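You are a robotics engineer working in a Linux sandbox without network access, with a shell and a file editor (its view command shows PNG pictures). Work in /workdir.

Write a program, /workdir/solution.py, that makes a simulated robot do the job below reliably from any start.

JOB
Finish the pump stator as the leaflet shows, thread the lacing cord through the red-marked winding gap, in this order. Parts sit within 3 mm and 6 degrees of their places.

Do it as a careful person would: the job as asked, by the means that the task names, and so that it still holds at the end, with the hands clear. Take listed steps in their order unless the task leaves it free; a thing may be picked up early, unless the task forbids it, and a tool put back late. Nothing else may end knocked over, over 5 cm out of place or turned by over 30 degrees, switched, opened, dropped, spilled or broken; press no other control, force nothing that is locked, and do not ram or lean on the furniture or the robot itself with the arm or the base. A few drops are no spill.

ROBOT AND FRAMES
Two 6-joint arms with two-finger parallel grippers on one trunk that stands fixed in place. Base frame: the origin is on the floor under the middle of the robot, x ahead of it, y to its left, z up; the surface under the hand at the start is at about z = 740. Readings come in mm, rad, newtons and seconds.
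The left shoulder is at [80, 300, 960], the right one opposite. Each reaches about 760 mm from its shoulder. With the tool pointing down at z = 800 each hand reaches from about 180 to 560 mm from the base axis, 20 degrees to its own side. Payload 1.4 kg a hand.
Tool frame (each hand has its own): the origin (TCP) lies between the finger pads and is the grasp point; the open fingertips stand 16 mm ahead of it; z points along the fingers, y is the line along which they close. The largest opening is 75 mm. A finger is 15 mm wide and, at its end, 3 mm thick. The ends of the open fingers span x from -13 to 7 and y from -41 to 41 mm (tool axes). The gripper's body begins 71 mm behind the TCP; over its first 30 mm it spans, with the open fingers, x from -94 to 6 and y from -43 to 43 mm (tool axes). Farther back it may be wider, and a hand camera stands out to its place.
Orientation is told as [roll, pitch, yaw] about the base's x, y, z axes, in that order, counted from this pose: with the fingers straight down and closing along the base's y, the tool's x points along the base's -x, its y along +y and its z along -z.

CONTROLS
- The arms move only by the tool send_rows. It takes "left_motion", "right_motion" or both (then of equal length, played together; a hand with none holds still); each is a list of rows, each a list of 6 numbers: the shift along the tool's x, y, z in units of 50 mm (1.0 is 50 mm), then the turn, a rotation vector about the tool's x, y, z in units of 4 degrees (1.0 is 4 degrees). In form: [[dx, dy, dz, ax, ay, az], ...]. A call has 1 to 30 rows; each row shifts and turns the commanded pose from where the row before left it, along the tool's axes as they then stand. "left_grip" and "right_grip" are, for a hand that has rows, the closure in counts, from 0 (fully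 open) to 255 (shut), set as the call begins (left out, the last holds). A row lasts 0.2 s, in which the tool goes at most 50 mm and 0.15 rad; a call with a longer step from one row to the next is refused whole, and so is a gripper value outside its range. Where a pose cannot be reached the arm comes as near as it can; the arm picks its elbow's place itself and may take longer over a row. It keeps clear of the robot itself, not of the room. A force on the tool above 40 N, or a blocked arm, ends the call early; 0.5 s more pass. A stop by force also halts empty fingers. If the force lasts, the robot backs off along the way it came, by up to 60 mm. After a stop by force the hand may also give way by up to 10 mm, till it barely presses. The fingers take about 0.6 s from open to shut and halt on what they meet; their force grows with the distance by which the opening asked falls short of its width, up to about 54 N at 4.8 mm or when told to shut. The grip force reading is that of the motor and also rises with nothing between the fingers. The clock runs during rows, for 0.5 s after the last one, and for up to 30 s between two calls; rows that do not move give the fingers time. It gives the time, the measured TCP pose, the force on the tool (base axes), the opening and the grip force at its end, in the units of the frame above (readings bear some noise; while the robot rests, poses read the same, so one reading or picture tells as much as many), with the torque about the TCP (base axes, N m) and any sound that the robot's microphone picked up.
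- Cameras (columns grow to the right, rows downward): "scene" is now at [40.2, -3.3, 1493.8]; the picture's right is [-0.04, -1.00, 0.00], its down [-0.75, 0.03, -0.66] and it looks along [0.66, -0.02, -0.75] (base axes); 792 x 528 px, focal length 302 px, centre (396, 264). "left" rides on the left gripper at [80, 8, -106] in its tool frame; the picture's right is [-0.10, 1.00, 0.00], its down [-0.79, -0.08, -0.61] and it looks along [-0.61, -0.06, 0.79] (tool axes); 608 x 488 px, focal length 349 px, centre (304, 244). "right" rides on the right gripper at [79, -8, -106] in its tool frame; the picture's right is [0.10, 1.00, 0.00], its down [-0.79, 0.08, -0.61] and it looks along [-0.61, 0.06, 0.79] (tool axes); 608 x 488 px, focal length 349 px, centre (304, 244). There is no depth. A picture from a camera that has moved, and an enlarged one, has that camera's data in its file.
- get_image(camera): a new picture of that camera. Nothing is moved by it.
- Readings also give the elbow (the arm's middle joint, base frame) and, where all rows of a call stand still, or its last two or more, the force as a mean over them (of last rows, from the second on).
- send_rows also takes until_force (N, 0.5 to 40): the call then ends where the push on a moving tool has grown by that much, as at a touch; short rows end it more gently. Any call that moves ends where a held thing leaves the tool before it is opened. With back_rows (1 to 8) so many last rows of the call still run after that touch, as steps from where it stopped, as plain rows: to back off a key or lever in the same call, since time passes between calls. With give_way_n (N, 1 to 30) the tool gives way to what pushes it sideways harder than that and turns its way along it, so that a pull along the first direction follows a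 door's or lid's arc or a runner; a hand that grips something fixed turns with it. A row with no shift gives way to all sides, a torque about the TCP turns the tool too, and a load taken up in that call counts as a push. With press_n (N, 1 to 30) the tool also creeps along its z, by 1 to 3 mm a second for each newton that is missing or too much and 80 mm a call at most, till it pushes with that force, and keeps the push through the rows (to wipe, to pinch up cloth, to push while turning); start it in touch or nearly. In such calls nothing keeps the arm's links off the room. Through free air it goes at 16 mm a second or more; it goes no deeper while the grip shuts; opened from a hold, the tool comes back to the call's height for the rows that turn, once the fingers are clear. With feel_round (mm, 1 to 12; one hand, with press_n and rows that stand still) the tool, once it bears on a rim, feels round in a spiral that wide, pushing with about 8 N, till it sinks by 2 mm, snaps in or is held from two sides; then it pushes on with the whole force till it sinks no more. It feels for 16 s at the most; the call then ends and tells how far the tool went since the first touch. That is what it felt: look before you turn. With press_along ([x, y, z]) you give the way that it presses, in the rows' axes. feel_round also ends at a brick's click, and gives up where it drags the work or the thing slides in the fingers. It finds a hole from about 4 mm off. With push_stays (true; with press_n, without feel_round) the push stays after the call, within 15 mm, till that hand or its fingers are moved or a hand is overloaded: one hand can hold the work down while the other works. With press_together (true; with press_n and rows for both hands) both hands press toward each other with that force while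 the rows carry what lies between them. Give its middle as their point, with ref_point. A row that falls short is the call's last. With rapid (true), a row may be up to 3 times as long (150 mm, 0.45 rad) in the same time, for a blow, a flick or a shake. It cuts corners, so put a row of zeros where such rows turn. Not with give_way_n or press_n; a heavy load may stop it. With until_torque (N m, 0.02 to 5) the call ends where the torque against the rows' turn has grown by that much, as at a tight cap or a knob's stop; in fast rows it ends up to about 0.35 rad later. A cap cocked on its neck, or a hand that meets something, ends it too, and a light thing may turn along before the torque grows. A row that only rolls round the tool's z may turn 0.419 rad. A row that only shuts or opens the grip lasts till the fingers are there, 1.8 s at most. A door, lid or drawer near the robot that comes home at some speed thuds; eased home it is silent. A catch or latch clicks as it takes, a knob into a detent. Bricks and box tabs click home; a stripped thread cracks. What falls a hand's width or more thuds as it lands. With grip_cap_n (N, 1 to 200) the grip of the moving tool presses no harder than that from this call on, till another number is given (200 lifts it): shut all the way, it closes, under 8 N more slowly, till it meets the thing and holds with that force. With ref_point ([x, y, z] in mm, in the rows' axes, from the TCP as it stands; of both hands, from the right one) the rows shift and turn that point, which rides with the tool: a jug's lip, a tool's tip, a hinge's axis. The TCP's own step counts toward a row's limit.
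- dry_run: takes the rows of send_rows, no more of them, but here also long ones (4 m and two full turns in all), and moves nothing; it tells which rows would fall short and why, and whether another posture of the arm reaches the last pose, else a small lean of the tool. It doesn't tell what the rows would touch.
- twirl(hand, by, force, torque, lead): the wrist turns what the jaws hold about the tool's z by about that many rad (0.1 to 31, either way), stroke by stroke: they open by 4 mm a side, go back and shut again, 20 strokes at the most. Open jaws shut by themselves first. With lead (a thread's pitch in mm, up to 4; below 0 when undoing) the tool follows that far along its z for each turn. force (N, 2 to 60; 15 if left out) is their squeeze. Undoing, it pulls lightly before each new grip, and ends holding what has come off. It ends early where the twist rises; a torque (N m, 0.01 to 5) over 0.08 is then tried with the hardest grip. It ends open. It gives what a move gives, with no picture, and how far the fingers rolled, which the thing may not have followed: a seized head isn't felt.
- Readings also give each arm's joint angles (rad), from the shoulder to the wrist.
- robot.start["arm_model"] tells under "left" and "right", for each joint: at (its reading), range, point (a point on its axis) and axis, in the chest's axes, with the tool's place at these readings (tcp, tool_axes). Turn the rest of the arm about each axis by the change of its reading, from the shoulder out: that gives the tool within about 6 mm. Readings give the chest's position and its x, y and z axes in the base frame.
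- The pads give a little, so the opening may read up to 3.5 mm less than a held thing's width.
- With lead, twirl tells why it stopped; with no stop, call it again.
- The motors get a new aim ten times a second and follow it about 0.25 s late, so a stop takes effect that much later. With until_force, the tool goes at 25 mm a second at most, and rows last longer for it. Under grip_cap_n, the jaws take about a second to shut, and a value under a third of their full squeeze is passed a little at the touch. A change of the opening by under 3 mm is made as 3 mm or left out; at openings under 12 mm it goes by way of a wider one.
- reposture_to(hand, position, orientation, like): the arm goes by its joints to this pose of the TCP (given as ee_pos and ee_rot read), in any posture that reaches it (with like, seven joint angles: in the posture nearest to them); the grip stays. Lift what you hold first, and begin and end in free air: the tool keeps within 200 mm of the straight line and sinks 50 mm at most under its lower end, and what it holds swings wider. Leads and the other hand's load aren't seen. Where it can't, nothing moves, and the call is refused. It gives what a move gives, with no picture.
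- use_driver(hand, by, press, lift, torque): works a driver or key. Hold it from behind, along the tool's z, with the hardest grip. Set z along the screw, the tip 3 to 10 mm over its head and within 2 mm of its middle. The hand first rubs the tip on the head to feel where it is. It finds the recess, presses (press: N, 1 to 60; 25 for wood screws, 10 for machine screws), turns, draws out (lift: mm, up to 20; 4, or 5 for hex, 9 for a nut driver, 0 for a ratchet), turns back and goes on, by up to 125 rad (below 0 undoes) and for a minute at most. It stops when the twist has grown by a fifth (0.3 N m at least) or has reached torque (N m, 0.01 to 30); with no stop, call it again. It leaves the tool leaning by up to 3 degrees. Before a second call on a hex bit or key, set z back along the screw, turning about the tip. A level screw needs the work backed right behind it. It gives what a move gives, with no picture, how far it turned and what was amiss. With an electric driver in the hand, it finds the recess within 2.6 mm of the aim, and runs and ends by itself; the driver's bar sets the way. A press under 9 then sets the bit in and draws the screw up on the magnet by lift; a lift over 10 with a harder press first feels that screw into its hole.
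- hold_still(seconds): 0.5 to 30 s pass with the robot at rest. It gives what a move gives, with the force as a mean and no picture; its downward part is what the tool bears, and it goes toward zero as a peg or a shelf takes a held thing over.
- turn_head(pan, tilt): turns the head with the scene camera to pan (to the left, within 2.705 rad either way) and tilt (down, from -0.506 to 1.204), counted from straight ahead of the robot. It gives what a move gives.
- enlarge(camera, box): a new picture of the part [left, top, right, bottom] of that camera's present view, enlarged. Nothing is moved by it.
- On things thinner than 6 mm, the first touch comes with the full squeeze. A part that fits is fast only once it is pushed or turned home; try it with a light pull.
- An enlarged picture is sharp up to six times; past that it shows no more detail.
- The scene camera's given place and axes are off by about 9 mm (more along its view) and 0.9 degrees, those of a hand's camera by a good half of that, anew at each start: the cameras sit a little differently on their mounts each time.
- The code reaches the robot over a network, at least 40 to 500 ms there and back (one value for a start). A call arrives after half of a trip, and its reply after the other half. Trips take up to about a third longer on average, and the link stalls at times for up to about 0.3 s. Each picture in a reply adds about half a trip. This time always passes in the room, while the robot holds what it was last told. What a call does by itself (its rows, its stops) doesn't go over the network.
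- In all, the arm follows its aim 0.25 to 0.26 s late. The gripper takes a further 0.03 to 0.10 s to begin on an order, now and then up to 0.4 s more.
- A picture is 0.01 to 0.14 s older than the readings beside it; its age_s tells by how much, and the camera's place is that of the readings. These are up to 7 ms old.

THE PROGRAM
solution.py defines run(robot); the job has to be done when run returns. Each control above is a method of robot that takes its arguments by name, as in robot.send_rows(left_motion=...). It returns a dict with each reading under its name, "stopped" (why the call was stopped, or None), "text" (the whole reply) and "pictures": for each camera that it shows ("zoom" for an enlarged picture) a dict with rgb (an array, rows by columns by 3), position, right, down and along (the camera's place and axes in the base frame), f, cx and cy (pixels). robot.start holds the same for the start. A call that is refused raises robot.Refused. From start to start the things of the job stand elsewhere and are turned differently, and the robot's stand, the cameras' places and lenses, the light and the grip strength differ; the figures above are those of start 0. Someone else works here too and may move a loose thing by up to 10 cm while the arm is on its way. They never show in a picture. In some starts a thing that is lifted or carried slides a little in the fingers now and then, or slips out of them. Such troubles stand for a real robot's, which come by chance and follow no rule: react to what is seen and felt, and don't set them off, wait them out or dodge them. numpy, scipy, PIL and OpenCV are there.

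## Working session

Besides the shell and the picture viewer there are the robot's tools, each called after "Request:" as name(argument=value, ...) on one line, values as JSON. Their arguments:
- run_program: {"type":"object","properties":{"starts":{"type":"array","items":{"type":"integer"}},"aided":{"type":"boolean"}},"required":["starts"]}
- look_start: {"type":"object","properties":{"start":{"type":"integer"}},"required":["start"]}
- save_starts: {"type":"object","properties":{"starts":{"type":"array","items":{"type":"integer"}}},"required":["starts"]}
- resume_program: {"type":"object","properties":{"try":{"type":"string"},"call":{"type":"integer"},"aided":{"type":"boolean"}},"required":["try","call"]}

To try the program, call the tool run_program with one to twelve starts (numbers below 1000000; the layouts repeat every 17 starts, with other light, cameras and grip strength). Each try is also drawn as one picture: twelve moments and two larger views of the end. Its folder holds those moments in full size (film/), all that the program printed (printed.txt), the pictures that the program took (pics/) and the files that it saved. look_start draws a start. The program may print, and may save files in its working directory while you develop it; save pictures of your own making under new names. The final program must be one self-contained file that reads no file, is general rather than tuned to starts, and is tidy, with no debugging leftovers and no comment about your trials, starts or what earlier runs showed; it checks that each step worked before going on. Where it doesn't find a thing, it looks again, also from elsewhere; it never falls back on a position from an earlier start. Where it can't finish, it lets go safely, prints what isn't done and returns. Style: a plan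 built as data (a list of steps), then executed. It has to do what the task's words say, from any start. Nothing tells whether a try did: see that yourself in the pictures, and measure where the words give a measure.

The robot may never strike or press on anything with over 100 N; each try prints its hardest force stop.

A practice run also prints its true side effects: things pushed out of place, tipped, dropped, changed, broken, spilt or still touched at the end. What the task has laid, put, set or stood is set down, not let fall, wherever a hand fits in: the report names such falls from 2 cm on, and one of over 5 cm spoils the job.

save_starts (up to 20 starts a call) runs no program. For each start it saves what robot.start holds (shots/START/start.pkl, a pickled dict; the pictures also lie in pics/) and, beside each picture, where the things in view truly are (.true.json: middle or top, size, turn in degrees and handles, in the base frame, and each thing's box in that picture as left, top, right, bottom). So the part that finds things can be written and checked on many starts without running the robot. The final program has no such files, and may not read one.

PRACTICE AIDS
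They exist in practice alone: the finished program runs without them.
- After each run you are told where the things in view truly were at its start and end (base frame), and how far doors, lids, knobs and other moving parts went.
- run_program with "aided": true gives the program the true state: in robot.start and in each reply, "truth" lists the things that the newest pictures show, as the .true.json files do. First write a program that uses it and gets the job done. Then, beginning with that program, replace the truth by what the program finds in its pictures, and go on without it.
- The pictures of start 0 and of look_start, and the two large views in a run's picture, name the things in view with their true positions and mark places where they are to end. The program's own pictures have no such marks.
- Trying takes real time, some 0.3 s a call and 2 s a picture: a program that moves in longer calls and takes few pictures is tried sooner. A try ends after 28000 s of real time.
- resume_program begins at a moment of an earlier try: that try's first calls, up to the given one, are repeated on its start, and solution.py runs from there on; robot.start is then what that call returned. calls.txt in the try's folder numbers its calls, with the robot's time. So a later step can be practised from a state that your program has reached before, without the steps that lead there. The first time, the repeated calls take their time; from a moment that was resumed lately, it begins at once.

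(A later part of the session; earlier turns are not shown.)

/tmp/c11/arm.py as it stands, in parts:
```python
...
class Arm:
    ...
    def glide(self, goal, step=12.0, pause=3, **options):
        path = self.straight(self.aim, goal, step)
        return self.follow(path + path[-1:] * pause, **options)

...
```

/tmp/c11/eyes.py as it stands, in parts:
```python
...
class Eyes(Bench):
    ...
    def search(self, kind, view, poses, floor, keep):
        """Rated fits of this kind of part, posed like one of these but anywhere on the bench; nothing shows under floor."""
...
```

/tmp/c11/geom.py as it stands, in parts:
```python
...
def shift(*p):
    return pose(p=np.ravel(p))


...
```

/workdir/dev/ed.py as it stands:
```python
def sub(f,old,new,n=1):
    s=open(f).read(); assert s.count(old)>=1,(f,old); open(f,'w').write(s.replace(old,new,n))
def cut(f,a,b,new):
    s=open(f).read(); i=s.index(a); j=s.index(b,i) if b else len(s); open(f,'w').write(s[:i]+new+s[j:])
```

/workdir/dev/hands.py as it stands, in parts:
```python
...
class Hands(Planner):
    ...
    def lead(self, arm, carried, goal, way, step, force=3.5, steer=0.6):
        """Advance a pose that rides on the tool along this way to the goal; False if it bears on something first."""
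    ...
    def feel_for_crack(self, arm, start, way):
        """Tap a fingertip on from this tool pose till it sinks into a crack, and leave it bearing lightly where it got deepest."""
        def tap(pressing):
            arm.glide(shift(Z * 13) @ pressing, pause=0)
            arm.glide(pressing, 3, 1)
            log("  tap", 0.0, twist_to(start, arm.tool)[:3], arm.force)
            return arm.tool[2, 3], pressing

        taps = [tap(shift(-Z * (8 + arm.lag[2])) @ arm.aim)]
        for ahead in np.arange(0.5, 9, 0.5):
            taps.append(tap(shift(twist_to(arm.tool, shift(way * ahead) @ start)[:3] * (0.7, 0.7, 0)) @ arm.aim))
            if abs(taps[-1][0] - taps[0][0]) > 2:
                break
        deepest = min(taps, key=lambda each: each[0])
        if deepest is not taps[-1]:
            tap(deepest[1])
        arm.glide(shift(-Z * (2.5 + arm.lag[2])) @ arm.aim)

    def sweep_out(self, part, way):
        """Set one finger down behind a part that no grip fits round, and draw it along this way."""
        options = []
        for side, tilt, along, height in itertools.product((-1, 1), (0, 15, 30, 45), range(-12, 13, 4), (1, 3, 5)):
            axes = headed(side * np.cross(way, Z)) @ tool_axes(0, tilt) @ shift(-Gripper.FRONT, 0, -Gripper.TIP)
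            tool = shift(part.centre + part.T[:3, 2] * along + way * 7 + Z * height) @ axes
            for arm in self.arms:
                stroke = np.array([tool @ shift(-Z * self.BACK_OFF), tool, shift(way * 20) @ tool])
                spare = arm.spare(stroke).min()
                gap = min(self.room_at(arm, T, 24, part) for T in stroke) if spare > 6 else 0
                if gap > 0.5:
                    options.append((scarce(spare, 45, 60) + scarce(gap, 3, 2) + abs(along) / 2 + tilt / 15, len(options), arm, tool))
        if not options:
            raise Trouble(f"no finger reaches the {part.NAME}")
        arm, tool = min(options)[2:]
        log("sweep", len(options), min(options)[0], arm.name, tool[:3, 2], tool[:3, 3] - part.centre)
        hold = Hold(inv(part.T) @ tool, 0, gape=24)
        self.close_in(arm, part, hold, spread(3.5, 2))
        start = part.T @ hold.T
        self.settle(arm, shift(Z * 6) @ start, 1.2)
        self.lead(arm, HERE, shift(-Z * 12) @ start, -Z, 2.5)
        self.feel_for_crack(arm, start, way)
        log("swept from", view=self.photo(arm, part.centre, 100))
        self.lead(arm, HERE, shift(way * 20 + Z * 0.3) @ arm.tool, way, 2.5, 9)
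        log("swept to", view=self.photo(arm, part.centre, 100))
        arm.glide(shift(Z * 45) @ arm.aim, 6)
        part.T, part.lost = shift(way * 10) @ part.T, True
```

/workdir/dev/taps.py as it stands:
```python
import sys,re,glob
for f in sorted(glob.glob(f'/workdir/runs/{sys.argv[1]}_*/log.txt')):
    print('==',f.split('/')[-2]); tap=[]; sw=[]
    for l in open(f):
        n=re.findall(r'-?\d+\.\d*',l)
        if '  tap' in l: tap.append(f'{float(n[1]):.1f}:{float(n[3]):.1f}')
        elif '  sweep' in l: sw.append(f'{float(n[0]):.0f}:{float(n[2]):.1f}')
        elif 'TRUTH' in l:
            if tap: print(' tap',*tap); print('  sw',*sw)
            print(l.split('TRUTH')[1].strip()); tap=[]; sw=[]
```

```bash
cd /workdir/runs; for s in 169 220; do grep -E "sweep [0-9]|look right|swept" 035_start$s/log.txt | cut -c1-140; done; awk '/sweep [0-9]/{n++} n==2' 035_start169/log.txt | grep -E "lead|tap|settle" | head -14 | cut -c1-130;  ../dev/py - <<'E'
import cv2,numpy as np,re
ims=[]
for s in (169,220):
    for l in open(f'/workdir/runs/035_start{s}/log.txt'):
        if 'swept from' in l:
            k=int(re.search(r'ov(\d+)',l)[1]); im=cv2.imread(f'/workdir/runs/035_start{s}/ov/{k:03d}.jpg')
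            im=cv2.resize(im,(500,400),interpolation=cv2.INTER_AREA); cv2.putText(im,f'{s} {k}',(5,22),0,.7,(255,255,255),2); ims.append(im)
cv2.imwrite('/tmp/mo.png',np.vstack([np.hstack(ims[i:i+3]) for i in (0,3)]))
E
```

```text
  136 c37 t122 sweep 26 1.83 right [-0.    0.26 -0.97] [ 6.97  2.69 20.27] 
  149 c41 t143 look right lacing bodkin 0.93 98 [-0.69  1.59 -2.09 -0.02  0.69  0.66] [0.99 0.51 2.06] [ov17]
  156 c45 t152 look right lacing bodkin 0.81 97 [-0.42  0.36  0.12  0.04  2.14 -0.19] [0.18 1.11 1.01] [ov18]
  173 c64 t177 swept from [ov19]
  181 c74 t188 swept to [ov20]
  220 c81 t217 sweep 27 1.30 right [-0.    0.26 -0.97] [ 6.97  2.69 22.27] 
  232 c84 t237 look right lacing bodkin 0.56 44 [-1.37  3.85 -1.62 -0.35 -0.17  0.49] [2.14 1.38 2.72] [ov26]
  236 c86 t240 look right lacing bodkin 0.84 127 [-0.21  3.47 -0.66  0.26  5.19  0.81] [1.02 0.68 3.53] [ov27]
  242 c89 t249 look right lacing bodkin 0.76 91 [ 1.1   0.34 -2.31 -1.57  1.81 -0.2 ] [0.22 0.78 0.9 ] [ov28]
  279 c135 t312 swept from [ov29]
  288 c148 t326 swept to [ov30]
  325 c155 t359 sweep 26 1.31 right [-0.    0.26 -0.97] [ 6.99  2.65 22.27] 
  336 c159 t380 look right lacing bodkin 0.82 125 [ 0.5   3.26 -2.4   0.27  0.93  0.87] [1.07 0.45 2.07] [ov36]
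  342 c164 t390 look right lacing bodkin 0.74 89 [-0.45  1.28  0.65 -0.33  0.2  -0.02] [0.17 0.79 0.83] [ov37]
  381 c216 t460 swept from [ov38]
  389 c227 t472 swept to [ov39]
  122 c37 t115 sweep 26 1.20 right [-0.    0.26 -0.97] [ 6.99  2.64 22.27] 
  135 c40 t134 look right lacing bodkin 0.70 102 [ 2.85  2.9  -2.44  0.79  0.46  1.06] [1.35 0.74 2.02] [ov17]
  139 c42 t137 look right lacing bodkin 0.79 118 [ 2.23  3.69 -1.51 -0.1  -0.05  0.71] [1.62 0.37 2.68] [ov18]
  145 c46 t146 look right lacing bodkin 0.66 79 [-0.96  0.68  0.45 -0.38  0.17 -0.04] [0.22 0.87 0.93] [ov19]
  191 c95 t215 swept from [ov20]
  199 c105 t226 swept to [ov21]
  241 c112 t256 sweep 27 1.20 right [-0.    0.26 -0.97] [ 7.    2.63 22.27] 
  252 c115 t274 look right lacing bodkin 0.62 94 [ 2.42  4.34 -2.11  0.67  0.1   0.46] [0.89 0.68 2.17] [ov27]
  258 c118 t284 look right lacing bodkin 0.97 109 [ 3.94  1.92 -1.37 -0.85 -0.05  0.12] [0.22 1.06 3.85] [ov28]
  264 c122 t293 look right lacing bodkin 0.76 91 [-2.66  0.84  2.97  1.54  1.48  0.42] [0.27 1.15 1.46] [ov29]
  298 c166 t354 swept from [ov30]
  308 c175 t364 swept to [ov31]
  336 c182 t390 sweep 54 1.56 right [-0.    0.26 -0.97] [ 6.95  2.75 18.27] 
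  349 c186 t410 look right lacing bodkin 0.92 139 [ 4.1   2.08 -3.11  0.99 -0.35  1.01] [1.27 0.53 1.63] [ov37]
  354 c190 t420 look right lacing bodkin 0.74 89 [-2.17  1.9   2.04 -0.9  -0.01 -0.74] [0.24 0.87 0.81] [ov38]
  394 c241 t491 swept from [ov39]
  400 c249 t500 swept to [ov40]
  241 c88 t249   settle [-1.68  0.49 -0.85] [ 0.27 -0.37  0.91] 
  243 c90 t251   settle [-1.49  0.71 -0.6 ] [-4.82 -2.91  0.47] 
  244 c91 t252   settle [-0.89  0.1  -0.4 ] [2.8  0.75 1.11] 
  244 c91 t252   lead 18.40 [-0.89  0.1   0.  ] lag [-2.08  0.67 -0.88] [2.8  0.75 1.11] 
  245 c92 t254   lead 17.93 [-1.08 -0.31  0.  ] lag [-2.8   0.32 -2.91] [-0.61 -1.15  1.75] 
  246 c93 t255   lead 17.93 [-1.18 -0.31  0.  ] lag [-3.55  0.13 -5.41] [ 0.62 -0.38  2.53] 
  246 c94 t256   lead 17.10 [-1.27 -0.41  0.  ] lag [-4.35 -0.16 -7.08] [3.47 0.74 3.12] 
  247 c95 t257   lead 16.80 [-1.46 -0.51  0.  ] lag [-5.3  -0.51 -9.27] [2.66 0.79 3.82] 
  249 c97 t260   tap 0.00 [-2.3  -1.98  5.04] [-0.1 -1.9  3.5] 
  251 c99 t263   tap 0.00 [-0.44  1.42  6.19] [-3.2 -3.   4.1] 
  252 c101 t265   tap 0.00 [0.16 1.52 6.56] [-1.4 -0.5  3.8] 
  254 c103 t268   tap 0.00 [ 0.48 -0.12  6.37] [-2.6 -1.9  3.6] 
  255 c105 t271   tap 0.00 [1.87 0.81 6.55] [-2.4 -2.4  3.2] 
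  257 c107 t274   tap 0.00 [1.37 0.49 6.9 ] [-0.1  0.   5. ] 
```

View /tmp/mo.png

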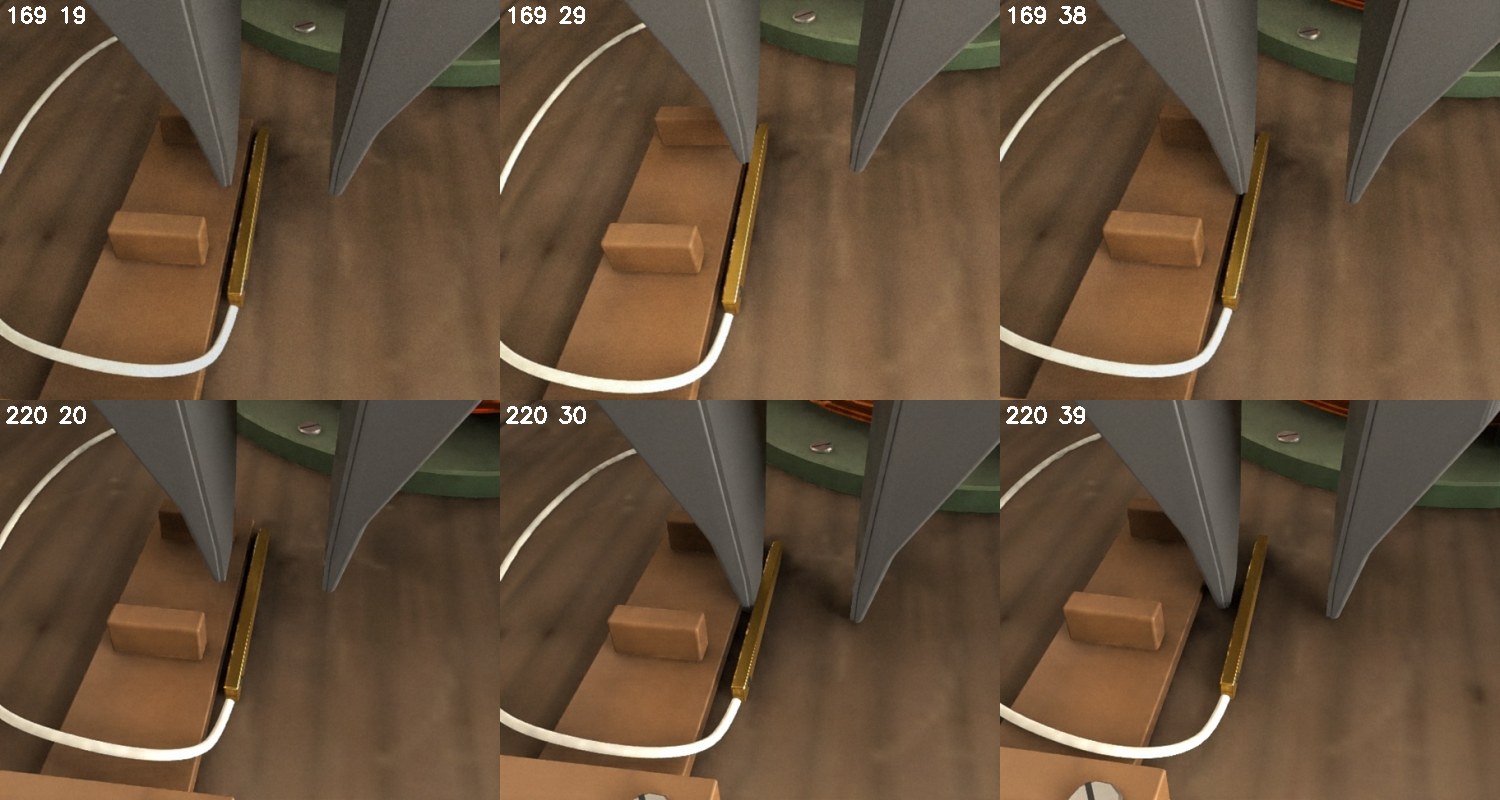

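```bash
cd /workdir/dev; ./py - <<'E'
from ed import *
sub('hands.py',"""            arm.glide(shift(Z * 13) @ pressing, pause=0)
            arm.glide(pressing, 3, 1)
""","""            arm.glide(shift(Z * 24) @ pressing, pause=0)
            arm.glide(pressing, 5, 1)
""")
sub('hands.py',"taps = [tap(shift(-Z * (8 + arm.lag[2])) @ arm.aim)]","taps = [tap(shift(arm.lag * (1, 1, 0) - Z * 20) @ start)]")
sub('hands.py',"        self.lead(arm, HERE, shift(-Z * 12) @ start, -Z, 2.5)\n","")
sub('hands.py',"arm.glide(shift(-Z * (2.5 + arm.lag[2])) @ arm.aim)","arm.glide(shift(-Z * (3 + arm.lag[2])) @ arm.aim)")
E
rm -rf ../runs/035*/{ov,cp,pics}
```

```text
(no output)
```

Request:
run_program(starts=[169,203,220,254], aided=true)

```text
start 169: the program ran to its end; ended at 539 s after 252 calls; force stops 0; side effects: none; picture: runs/036_start169/film.png
truly, at the start (base frame, mm): slot wedge middle [446.0, 465.0, 779.0], turned -90.0 degrees; slot wedge middle [446.0, 429.0, 779.0], turned -90.0 degrees; slot wedge middle [446.0, 393.0, 779.0], turned -90.0 degrees; slot wedge middle [446.0, 357.0, 779.0], turned -90.0 degrees; slot wedge middle [446.0, 321.0, 779.0], turned -90.0 degrees; slot wedge middle [446.0, 285.0, 779.0], turned -90.0 degrees; phase separator middle [425.0, -100.0, 766.0], turned -90.0 degrees; phase separator middle [425.0, -148.0, 766.0], turned -90.0 degrees; phase separator middle [425.0, -196.0, 766.0], turned -90.0 degrees; red lead sleeve middle [425.0, -282.0, 782.0], turned -90.0 degrees; yellow lead sleeve middle [425.0, -319.0, 782.0], turned -90.0 degrees; blue lead sleeve middle [425.0, -245.0, 782.0], turned -90.0 degrees; lacing cord middle [406.0, 47.0, 772.0]; red-marked winding gap top [454.0, 104.0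, 843.0], turned -45.0 degrees; lacing bodkin middle [443.0, -6.0, 742.0], turned -90.0 degrees; yellow patch lead middle [400.0, 649.0, 743.0]
truly, at the end (base frame, mm): slot wedge middle [446.0, 465.0, 779.0], turned -90.0 degrees; slot wedge middle [446.0, 429.0, 779.0], turned -90.0 degrees; slot wedge middle [446.0, 393.0, 779.0], turned -90.0 degrees; slot wedge middle [446.0, 357.0, 779.0], turned -90.0 degrees; slot wedge middle [446.0, 321.0, 779.0], turned -90.0 degrees; slot wedge middle [446.0, 285.0, 779.0], turned -90.0 degrees; phase separator middle [425.0, -100.0, 766.0], turned -90.0 degrees; phase separator middle [425.0, -148.0, 766.0], turned -90.0 degrees; phase separator middle [425.0, -196.0, 766.0], turned -90.0 degrees; red lead sleeve middle [425.0, -282.0, 782.0], turned -90.0 degrees; yellow lead sleeve middle [425.0, -319.0, 782.0], turned -90.0 degrees; blue lead sleeve middle [425.0, -245.0, 782.0], turned -90.0 degrees; lacing cord middle [428.0, 50.0, 772.0]; pump stator leaflet middle [758.0, 133.0, 873.0], turned -85.0 degrees

start 203: the program ran to its end; ended at 219 s after 81 calls; force stops 0; side effects: none; picture: runs/036_start203/film.png
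truly, at the start (base frame, mm): slot wedge middle [446.0, 465.0, 779.0], turned -90.0 degrees; slot wedge middle [446.0, 429.0, 779.0], turned -90.0 degrees; slot wedge middle [446.0, 393.0, 779.0], turned -90.0 degrees; slot wedge middle [446.0, 357.0, 779.0], turned -90.0 degrees; slot wedge middle [446.0, 321.0, 779.0], turned -90.0 degrees; slot wedge middle [446.0, 285.0, 779.0], turned -90.0 degrees; phase separator middle [425.0, -100.0, 766.0], turned -90.0 degrees; phase separator middle [425.0, -148.0, 766.0], turned -90.0 degrees; phase separator middle [425.0, -196.0, 766.0], turned -90.0 degrees; red lead sleeve middle [425.0, -282.0, 782.0], turned -90.0 degrees; yellow lead sleeve middle [425.0, -319.0, 782.0], turned -90.0 degrees; blue lead sleeve middle [425.0, -245.0, 782.0], turned -90.0 degrees; lacing cord middle [406.0, 47.0, 772.0]; red-marked winding gap top [454.0, 104.0, 843.0], turned -45.0 degrees; lacing bodkin middle [443.0, -6.0, 742.0], turned -90.0 degrees; pump stator leaflet middle [758.0, 133.0, 873.0], turned -85.0 degrees
truly, at the end (base frame, mm): slot wedge middle [446.0, 465.0, 779.0], turned -90.0 degrees; slot wedge middle [446.0, 429.0, 779.0], turned -90.0 degrees; slot wedge middle [446.0, 393.0, 779.0], turned -90.0 degrees; slot wedge middle [446.0, 357.0, 779.0], turned -90.0 degrees; slot wedge middle [446.0, 321.0, 779.0], turned -90.0 degrees; slot wedge middle [446.0, 285.0, 779.0], turned -90.0 degrees; phase separator middle [425.0, -100.0, 766.0], turned -90.0 degrees; phase separator middle [425.0, -148.0, 766.0], turned -90.0 degrees; phase separator middle [425.0, -196.0, 766.0], turned -90.0 degrees; red lead sleeve middle [425.0, -282.0, 782.0], turned -90.0 degrees; yellow lead sleeve middle [425.0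, -319.0, 782.0], turned -90.0 degrees; blue lead sleeve middle [425.0, -245.0, 782.0], turned -90.0 degrees; lacing cord middle [407.0, 47.0, 772.0]; red-marked winding gap top [454.0, 104.0, 843.0], turned -45.0 degrees; lacing bodkin middle [465.0, -8.0, 742.0], turned -110.0 degrees; yellow patch lead middle [400.0, 649.0, 743.0]

start 220: the program ran to its end; ended at 371 s after 175 calls; force stops 0; side effects: none; picture: runs/036_start220/film.png
truly, at the start (base frame, mm): slot wedge middle [446.0, 465.0, 779.0], turned -90.0 degrees; slot wedge middle [446.0, 429.0, 779.0], turned -90.0 degrees; slot wedge middle [446.0, 393.0, 779.0], turned -90.0 degrees; slot wedge middle [446.0, 357.0, 779.0], turned -90.0 degrees; slot wedge middle [446.0, 321.0, 779.0], turned -90.0 degrees; slot wedge middle [446.0, 285.0, 779.0], turned -90.0 degrees; phase separator middle [425.0, -100.0, 766.0], turned -90.0 degrees; phase separator middle [425.0, -148.0, 766.0], turned -90.0 degrees; phase separator middle [425.0, -196.0, 766.0], turned -90.0 degrees; red lead sleeve middle [425.0, -282.0, 782.0], turned -90.0 degrees; yellow lead sleeve middle [425.0, -319.0, 782.0], turned -90.0 degrees; blue lead sleeve middle [425.0, -245.0, 782.0], turned -90.0 degrees; lacing cord middle [406.0, 47.0, 772.0]; red-marked winding gap top [454.0, 104.0, 843.0], turned -45.0 degrees; lacing bodkin middle [443.0, -6.0, 742.0], turned -90.0 degrees; pump stator leaflet middle [758.0, 133.0, 873.0], turned -85.0 degrees
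truly, at the end (base frame, mm): slot wedge middle [446.0, 465.0, 779.0], turned -90.0 degrees; slot wedge middle [446.0, 429.0, 779.0], turned -90.0 degrees; slot wedge middle [446.0, 393.0, 779.0], turned -90.0 degrees; slot wedge middle [446.0, 357.0, 779.0], turned -90.0 degrees; slot wedge middle [446.0, 321.0, 779.0], turned -90.0 degrees; slot wedge middle [446.0, 285.0, 779.0], turned -90.0 degrees; phase separator middle [425.0, -100.0, 766.0], turned -90.0 degrees; phase separator middle [425.0, -148.0, 766.0], turned -90.0 degrees; phase separator middle [425.0, -196.0, 766.0], turned -90.0 degrees; lacing cord middle [418.0, 46.0, 774.0]; red-marked winding gap top [454.0, 104.0, 843.0], turned -45.0 degrees; lacing bodkin middle [467.0, -6.0, 741.0], turned -91.0 degrees; yellow patch lead middle [400.0, 649.0, 743.0]; pump stator leaflet middle [758.0, 133.0, 873.0], turned -85.0 degrees; blue patch lead middle [500.0, 649.0, 743.0]; yellow plug middle [374.0, 760.0, 746.0], turned 0.0 degrees

start 254: the program ran to its end; ended at 207 s after 80 calls; force stops 0; side effects: none; picture: runs/036_start254/film.png
truly, at the start (base frame, mm): slot wedge middle [446.0, 465.0, 779.0], turned -90.0 degrees; slot wedge middle [446.0, 429.0, 779.0], turned -90.0 degrees; slot wedge middle [446.0, 393.0, 779.0], turned -90.0 degrees; slot wedge middle [446.0, 357.0, 779.0], turned -90.0 degrees; slot wedge middle [446.0, 321.0, 779.0], turned -90.0 degrees; slot wedge middle [446.0, 285.0, 779.0], turned -90.0 degrees; phase separator middle [425.0, -100.0, 766.0], turned -90.0 degrees; phase separator middle [425.0, -148.0, 766.0], turned -90.0 degrees; phase separator middle [425.0, -196.0, 766.0], turned -90.0 degrees; red lead sleeve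 middle [425.0, -282.0, 782.0], turned -90.0 degrees; yellow lead sleeve middle [425.0, -319.0, 782.0], turned -90.0 degrees; blue lead sleeve middle [425.0, -245.0, 782.0], turned -90.0 degrees; lacing cord middle [406.0, 47.0, 772.0]; red-marked winding gap top [454.0, 104.0, 843.0], turned -45.0 degrees; lacing bodkin middle [443.0, -6.0, 742.0], turned -90.0 degrees; blue patch lead middle [500.0, 649.0, 743.0]
truly, at the end (base frame, mm): slot wedge middle [446.0, 465.0, 779.0], turned -90.0 degrees; slot wedge middle [446.0, 429.0, 779.0], turned -90.0 degrees; slot wedge middle [446.0, 393.0, 779.0], turned -90.0 degrees; slot wedge middle [446.0, 357.0, 779.0], turned -90.0 degrees; slot wedge middle [446.0, 321.0, 779.0], turned -90.0 degrees; slot wedge middle [446.0, 285.0, 779.0], turned -90.0 degrees; phase separator middle [425.0, -100.0, 766.0], turned -90.0 degrees; phase separator middle [425.0, -148.0, 766.0], turned -90.0 degrees; phase separator middle [425.0, -196.0, 766.0], turned -90.0 degrees; red lead sleeve middle [425.0, -282.0, 782.0], turned -90.0 degrees; yellow lead sleeve middle [425.0, -319.0, 782.0], turned -90.0 degrees; blue lead sleeve middle [425.0, -245.0, 782.0], turned -90.0 degrees; lacing cord middle [408.0, 47.0, 772.0]; pump stator leaflet middle [758.0, 133.0, 873.0], turned -85.0 degrees
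```

```bash
cd /workdir/runs; python3 /workdir/dev/taps.py 036 | grep -v "  sw"; for s in 169 220; do sed -n '/swept from/,/swept to/p' 036_start$s/log.txt | head -14 | cut -c1-120; done
```

```text
== 036_start169
lacing bodkin [ -52. -151.  -93.] t90 y-90
 tap 0.3:-3.2 -0.2:-3.4 1.3:-3.2 0.5:-3.3 1.7:-3.3 1.8:-3.5 3.9:-3.6 3.4:-3.0 4.3:-3.3 4.6:-3.4 5.3:-2.6 5.3:-2.7 6.5:-2.9 6.1:-2.9 7.2:-3.0 7.7:-2.8 12.3:-4.7 6.7:-4.5 11.8:-6.5
lacing bodkin [ -54. -151.  -94.] t180 y-90
 tap 2.7:-3.0 0.7:-3.4 1.0:-3.5 0.9:-3.3 1.5:-3.3 2.4:-3.3 1.7:-3.5 3.9:-3.4 0.3:-3.4 5.7:-3.4 4.7:-3.3 5.5:-3.2 4.7:-3.5 8.9:-4.5 6.5:-4.7 5.0:-3.5 7.9:-4.6 9.8:-4.5 3.7:-3.4
lacing bodkin [ -54. -151.  -94.] t180 y-90
 tap 2.5:-3.1 -0.7:-3.4 2.0:-3.3 1.0:-3.3 3.8:-3.2 0.1:-3.4 4.2:-3.3 4.9:-3.1 2.3:-3.4 7.1:-3.5 3.2:-3.5 5.6:-3.1 6.5:-3.6 6.5:-3.9 6.9:-4.0 7.1:-4.1 7.6:-3.4 7.3:-4.0 6.2:-4.7
lacing bodkin [ -54. -151.  -94.] t180 y-90
lacing bodkin [ -54. -151.  -94.] t180 y-90
== 036_start203
lacing bodkin [ -52. -151.  -93.] t90 y-90
 tap 1.0:-2.5 -1.8:-3.2 1.3:-2.9 1.0:-2.8 1.1:-3.1 2.4:-3.0 -1.1:-3.4 4.0:-3.1 6.9:-6.5
lacing bodkin [ -30. -153.  -93.] t90 y-110
lacing bodkin [ -30. -153.  -93.] t90 y-110
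== 036_start220
lacing bodkin [ -52. -151.  -93.] t90 y-90
 tap 1.8:-3.1 0.6:-3.0 1.7:-3.1 2.2:-3.1 2.5:-2.9 1.8:-2.9 2.3:-3.0 2.8:-3.0 3.7:-3.0 4.7:-3.0 4.8:-2.9 5.0:-3.0 6.1:-2.4 5.8:-2.5 8.1:-2.6 8.2:-2.5 7.7:-2.5 7.5:-2.6 4.3:-2.9
lacing bodkin [ -45. -150.  -94.] t180 y-91
 tap 3.0:-1.5 0.8:-2.9 1.0:-3.1 1.4:-2.8 0.8:-3.2 1.7:-2.3 2.0:-3.1 4.1:-2.6 3.5:-2.9 3.8:-2.8 5.3:-2.9 4.8:-2.9 5.0:-3.1 6.1:-2.9 6.7:-2.8 6.5:-3.1 7.8:-2.9 8.5:-3.0 -1.1:-6.7
lacing bodkin [ -28. -151.  -94.] t180 y-91
lacing bodkin [ -28. -151.  -94.] t180 y-91
== 036_start254
lacing bodkin [ -52. -151.  -93.] t90 y-90
 tap 0.9:-3.0 0.3:-3.0 1.1:-3.1 2.4:-2.8 0.7:-2.9 0.9:-3.0 2.7:-2.9 3.4:-3.0 6.5:-6.8
lacing bodkin [ -33. -151.  -93.] t90 y-101
lacing bodkin [ -33. -151.  -93.] t90 y-101
  204 c87 t216 swept from [ov19]
  204 c87 t216   lead 20.00 [0.  0.  0.3] lag [-7.85 -4.83 -3.49] [ 1.29  1.02 -0.48] 
  206 c88 t217   lead 19.61 [-0.01  0.83 -0.62] lag [-5.75 -3.99 -4.22] [-3.39 -1.37  0.73] 
  208 c89 t218   lead 18.41 [-0.01  1.03 -0.3 ] lag [-4.45 -3.29 -4.28] [-4.8  -1.83  0.87] 
  210 c90 t219   lead 17.32 [-0.    0.51  0.03] lag [-3.05 -3.18 -4.13] [-4.1  -1.8   0.68] 
  211 c91 t221   lead 15.63 [-0.    0.51 -0.21] lag [-2.24 -2.87 -4.35] [-3.91 -1.29  1.08] 
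  212 c92 t222   lead 12.13 [ 0.01 -1.37  0.16] lag [-3.18 -4.42 -4.15] [-2.41 -0.77  0.69] 
  212 c93 t223   lead 9.52 [ 0.   -0.35  0.15] lag [-3.29 -4.22 -4.06] [-3.31 -0.94  0.75] 
  213 c94 t224   lead 5.53 [-0.    0.35 -0.14] lag [-4.78 -3.74 -4.27] [-4.9  -1.8   0.66] 
  214 c95 t225   lead 3.14 [-0.    0.03 -0.34] lag [-4.68 -3.86 -4.54] [-4.61 -1.93  0.98] 
  214 c96 t226   lead 0.44 [-0.    0.52 -0.24] lag [-4.88 -3.35 -4.65] [-4.7  -1.82  0.51] 
  215 c97 t226 swept to [ov20]
  352 c157 t352 swept from [ov29]
  352 c157 t352   lead 20.00 [-0.  -0.   0.3] lag [-2.   -1.81 -3.5 ] [-0.09  0.15  2.43] 
  176 c82 t195 swept from [ov19]
  176 c82 t195   lead 20.00 [-0.  -0.   0.3] lag [-4.5  -1.47 -3.7 ] [0.77 0.35 0.35] 
  177 c83 t196   lead 19.29 [-0.01  0.6  -0.06] lag [-2.71 -0.84 -3.88] [-3.42 -1.64  0.61] 
  179 c84 t198   lead 17.68 [-0.    0.18  0.76] lag [-1.82 -0.9  -3.09] [-3.39 -1.59  0.81] 
  180 c85 t199   lead 14.87 [ 0.   -0.15  0.45] lag [-2.13 -1.13 -2.95] [-4.49 -2.07  0.82] 
  182 c86 t200   lead 12.46 [ 0.01 -0.49 -0.16] lag [-2.03 -1.55 -3.28] [-3.07 -1.26  0.86] 
  183 c87 t201   lead 9.55 [-0.    0.31 -0.24] lag [-2.45 -1.05 -3.46] [-2.88 -1.09  0.7 ] 
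  184 c88 t202   lead 6.93 [ 0.   -0.14 -0.17] lag [-2.56 -1.31 -3.54] [-2.61 -0.93 -0.05] 
  185 c89 t204   lead 4.33 [-0.01  0.66 -0.37] lag [-2.68 -0.6  -3.84] [-4.19 -1.3   0.57] 
  186 c90 t205   lead 1.81 [-0.01  0.74  0.95] lag [-2.7  -0.13 -2.74] [-4.98 -2.18  0.99] 
  186 c91 t206   lead -0.20 [ 0.   -0.11 -0.37] lag [-2.89 -0.53 -3.49] [-3.36 -1.41  0.6 ] 
  187 c92 t206 swept to [ov20]
  278 c154 t327 swept from [ov29]
  278 c154 t327   lead 20.00 [0.  0.  0.3] lag [-2.04  1.17 -3.29] [-0.31  0.21  0.05] 
```

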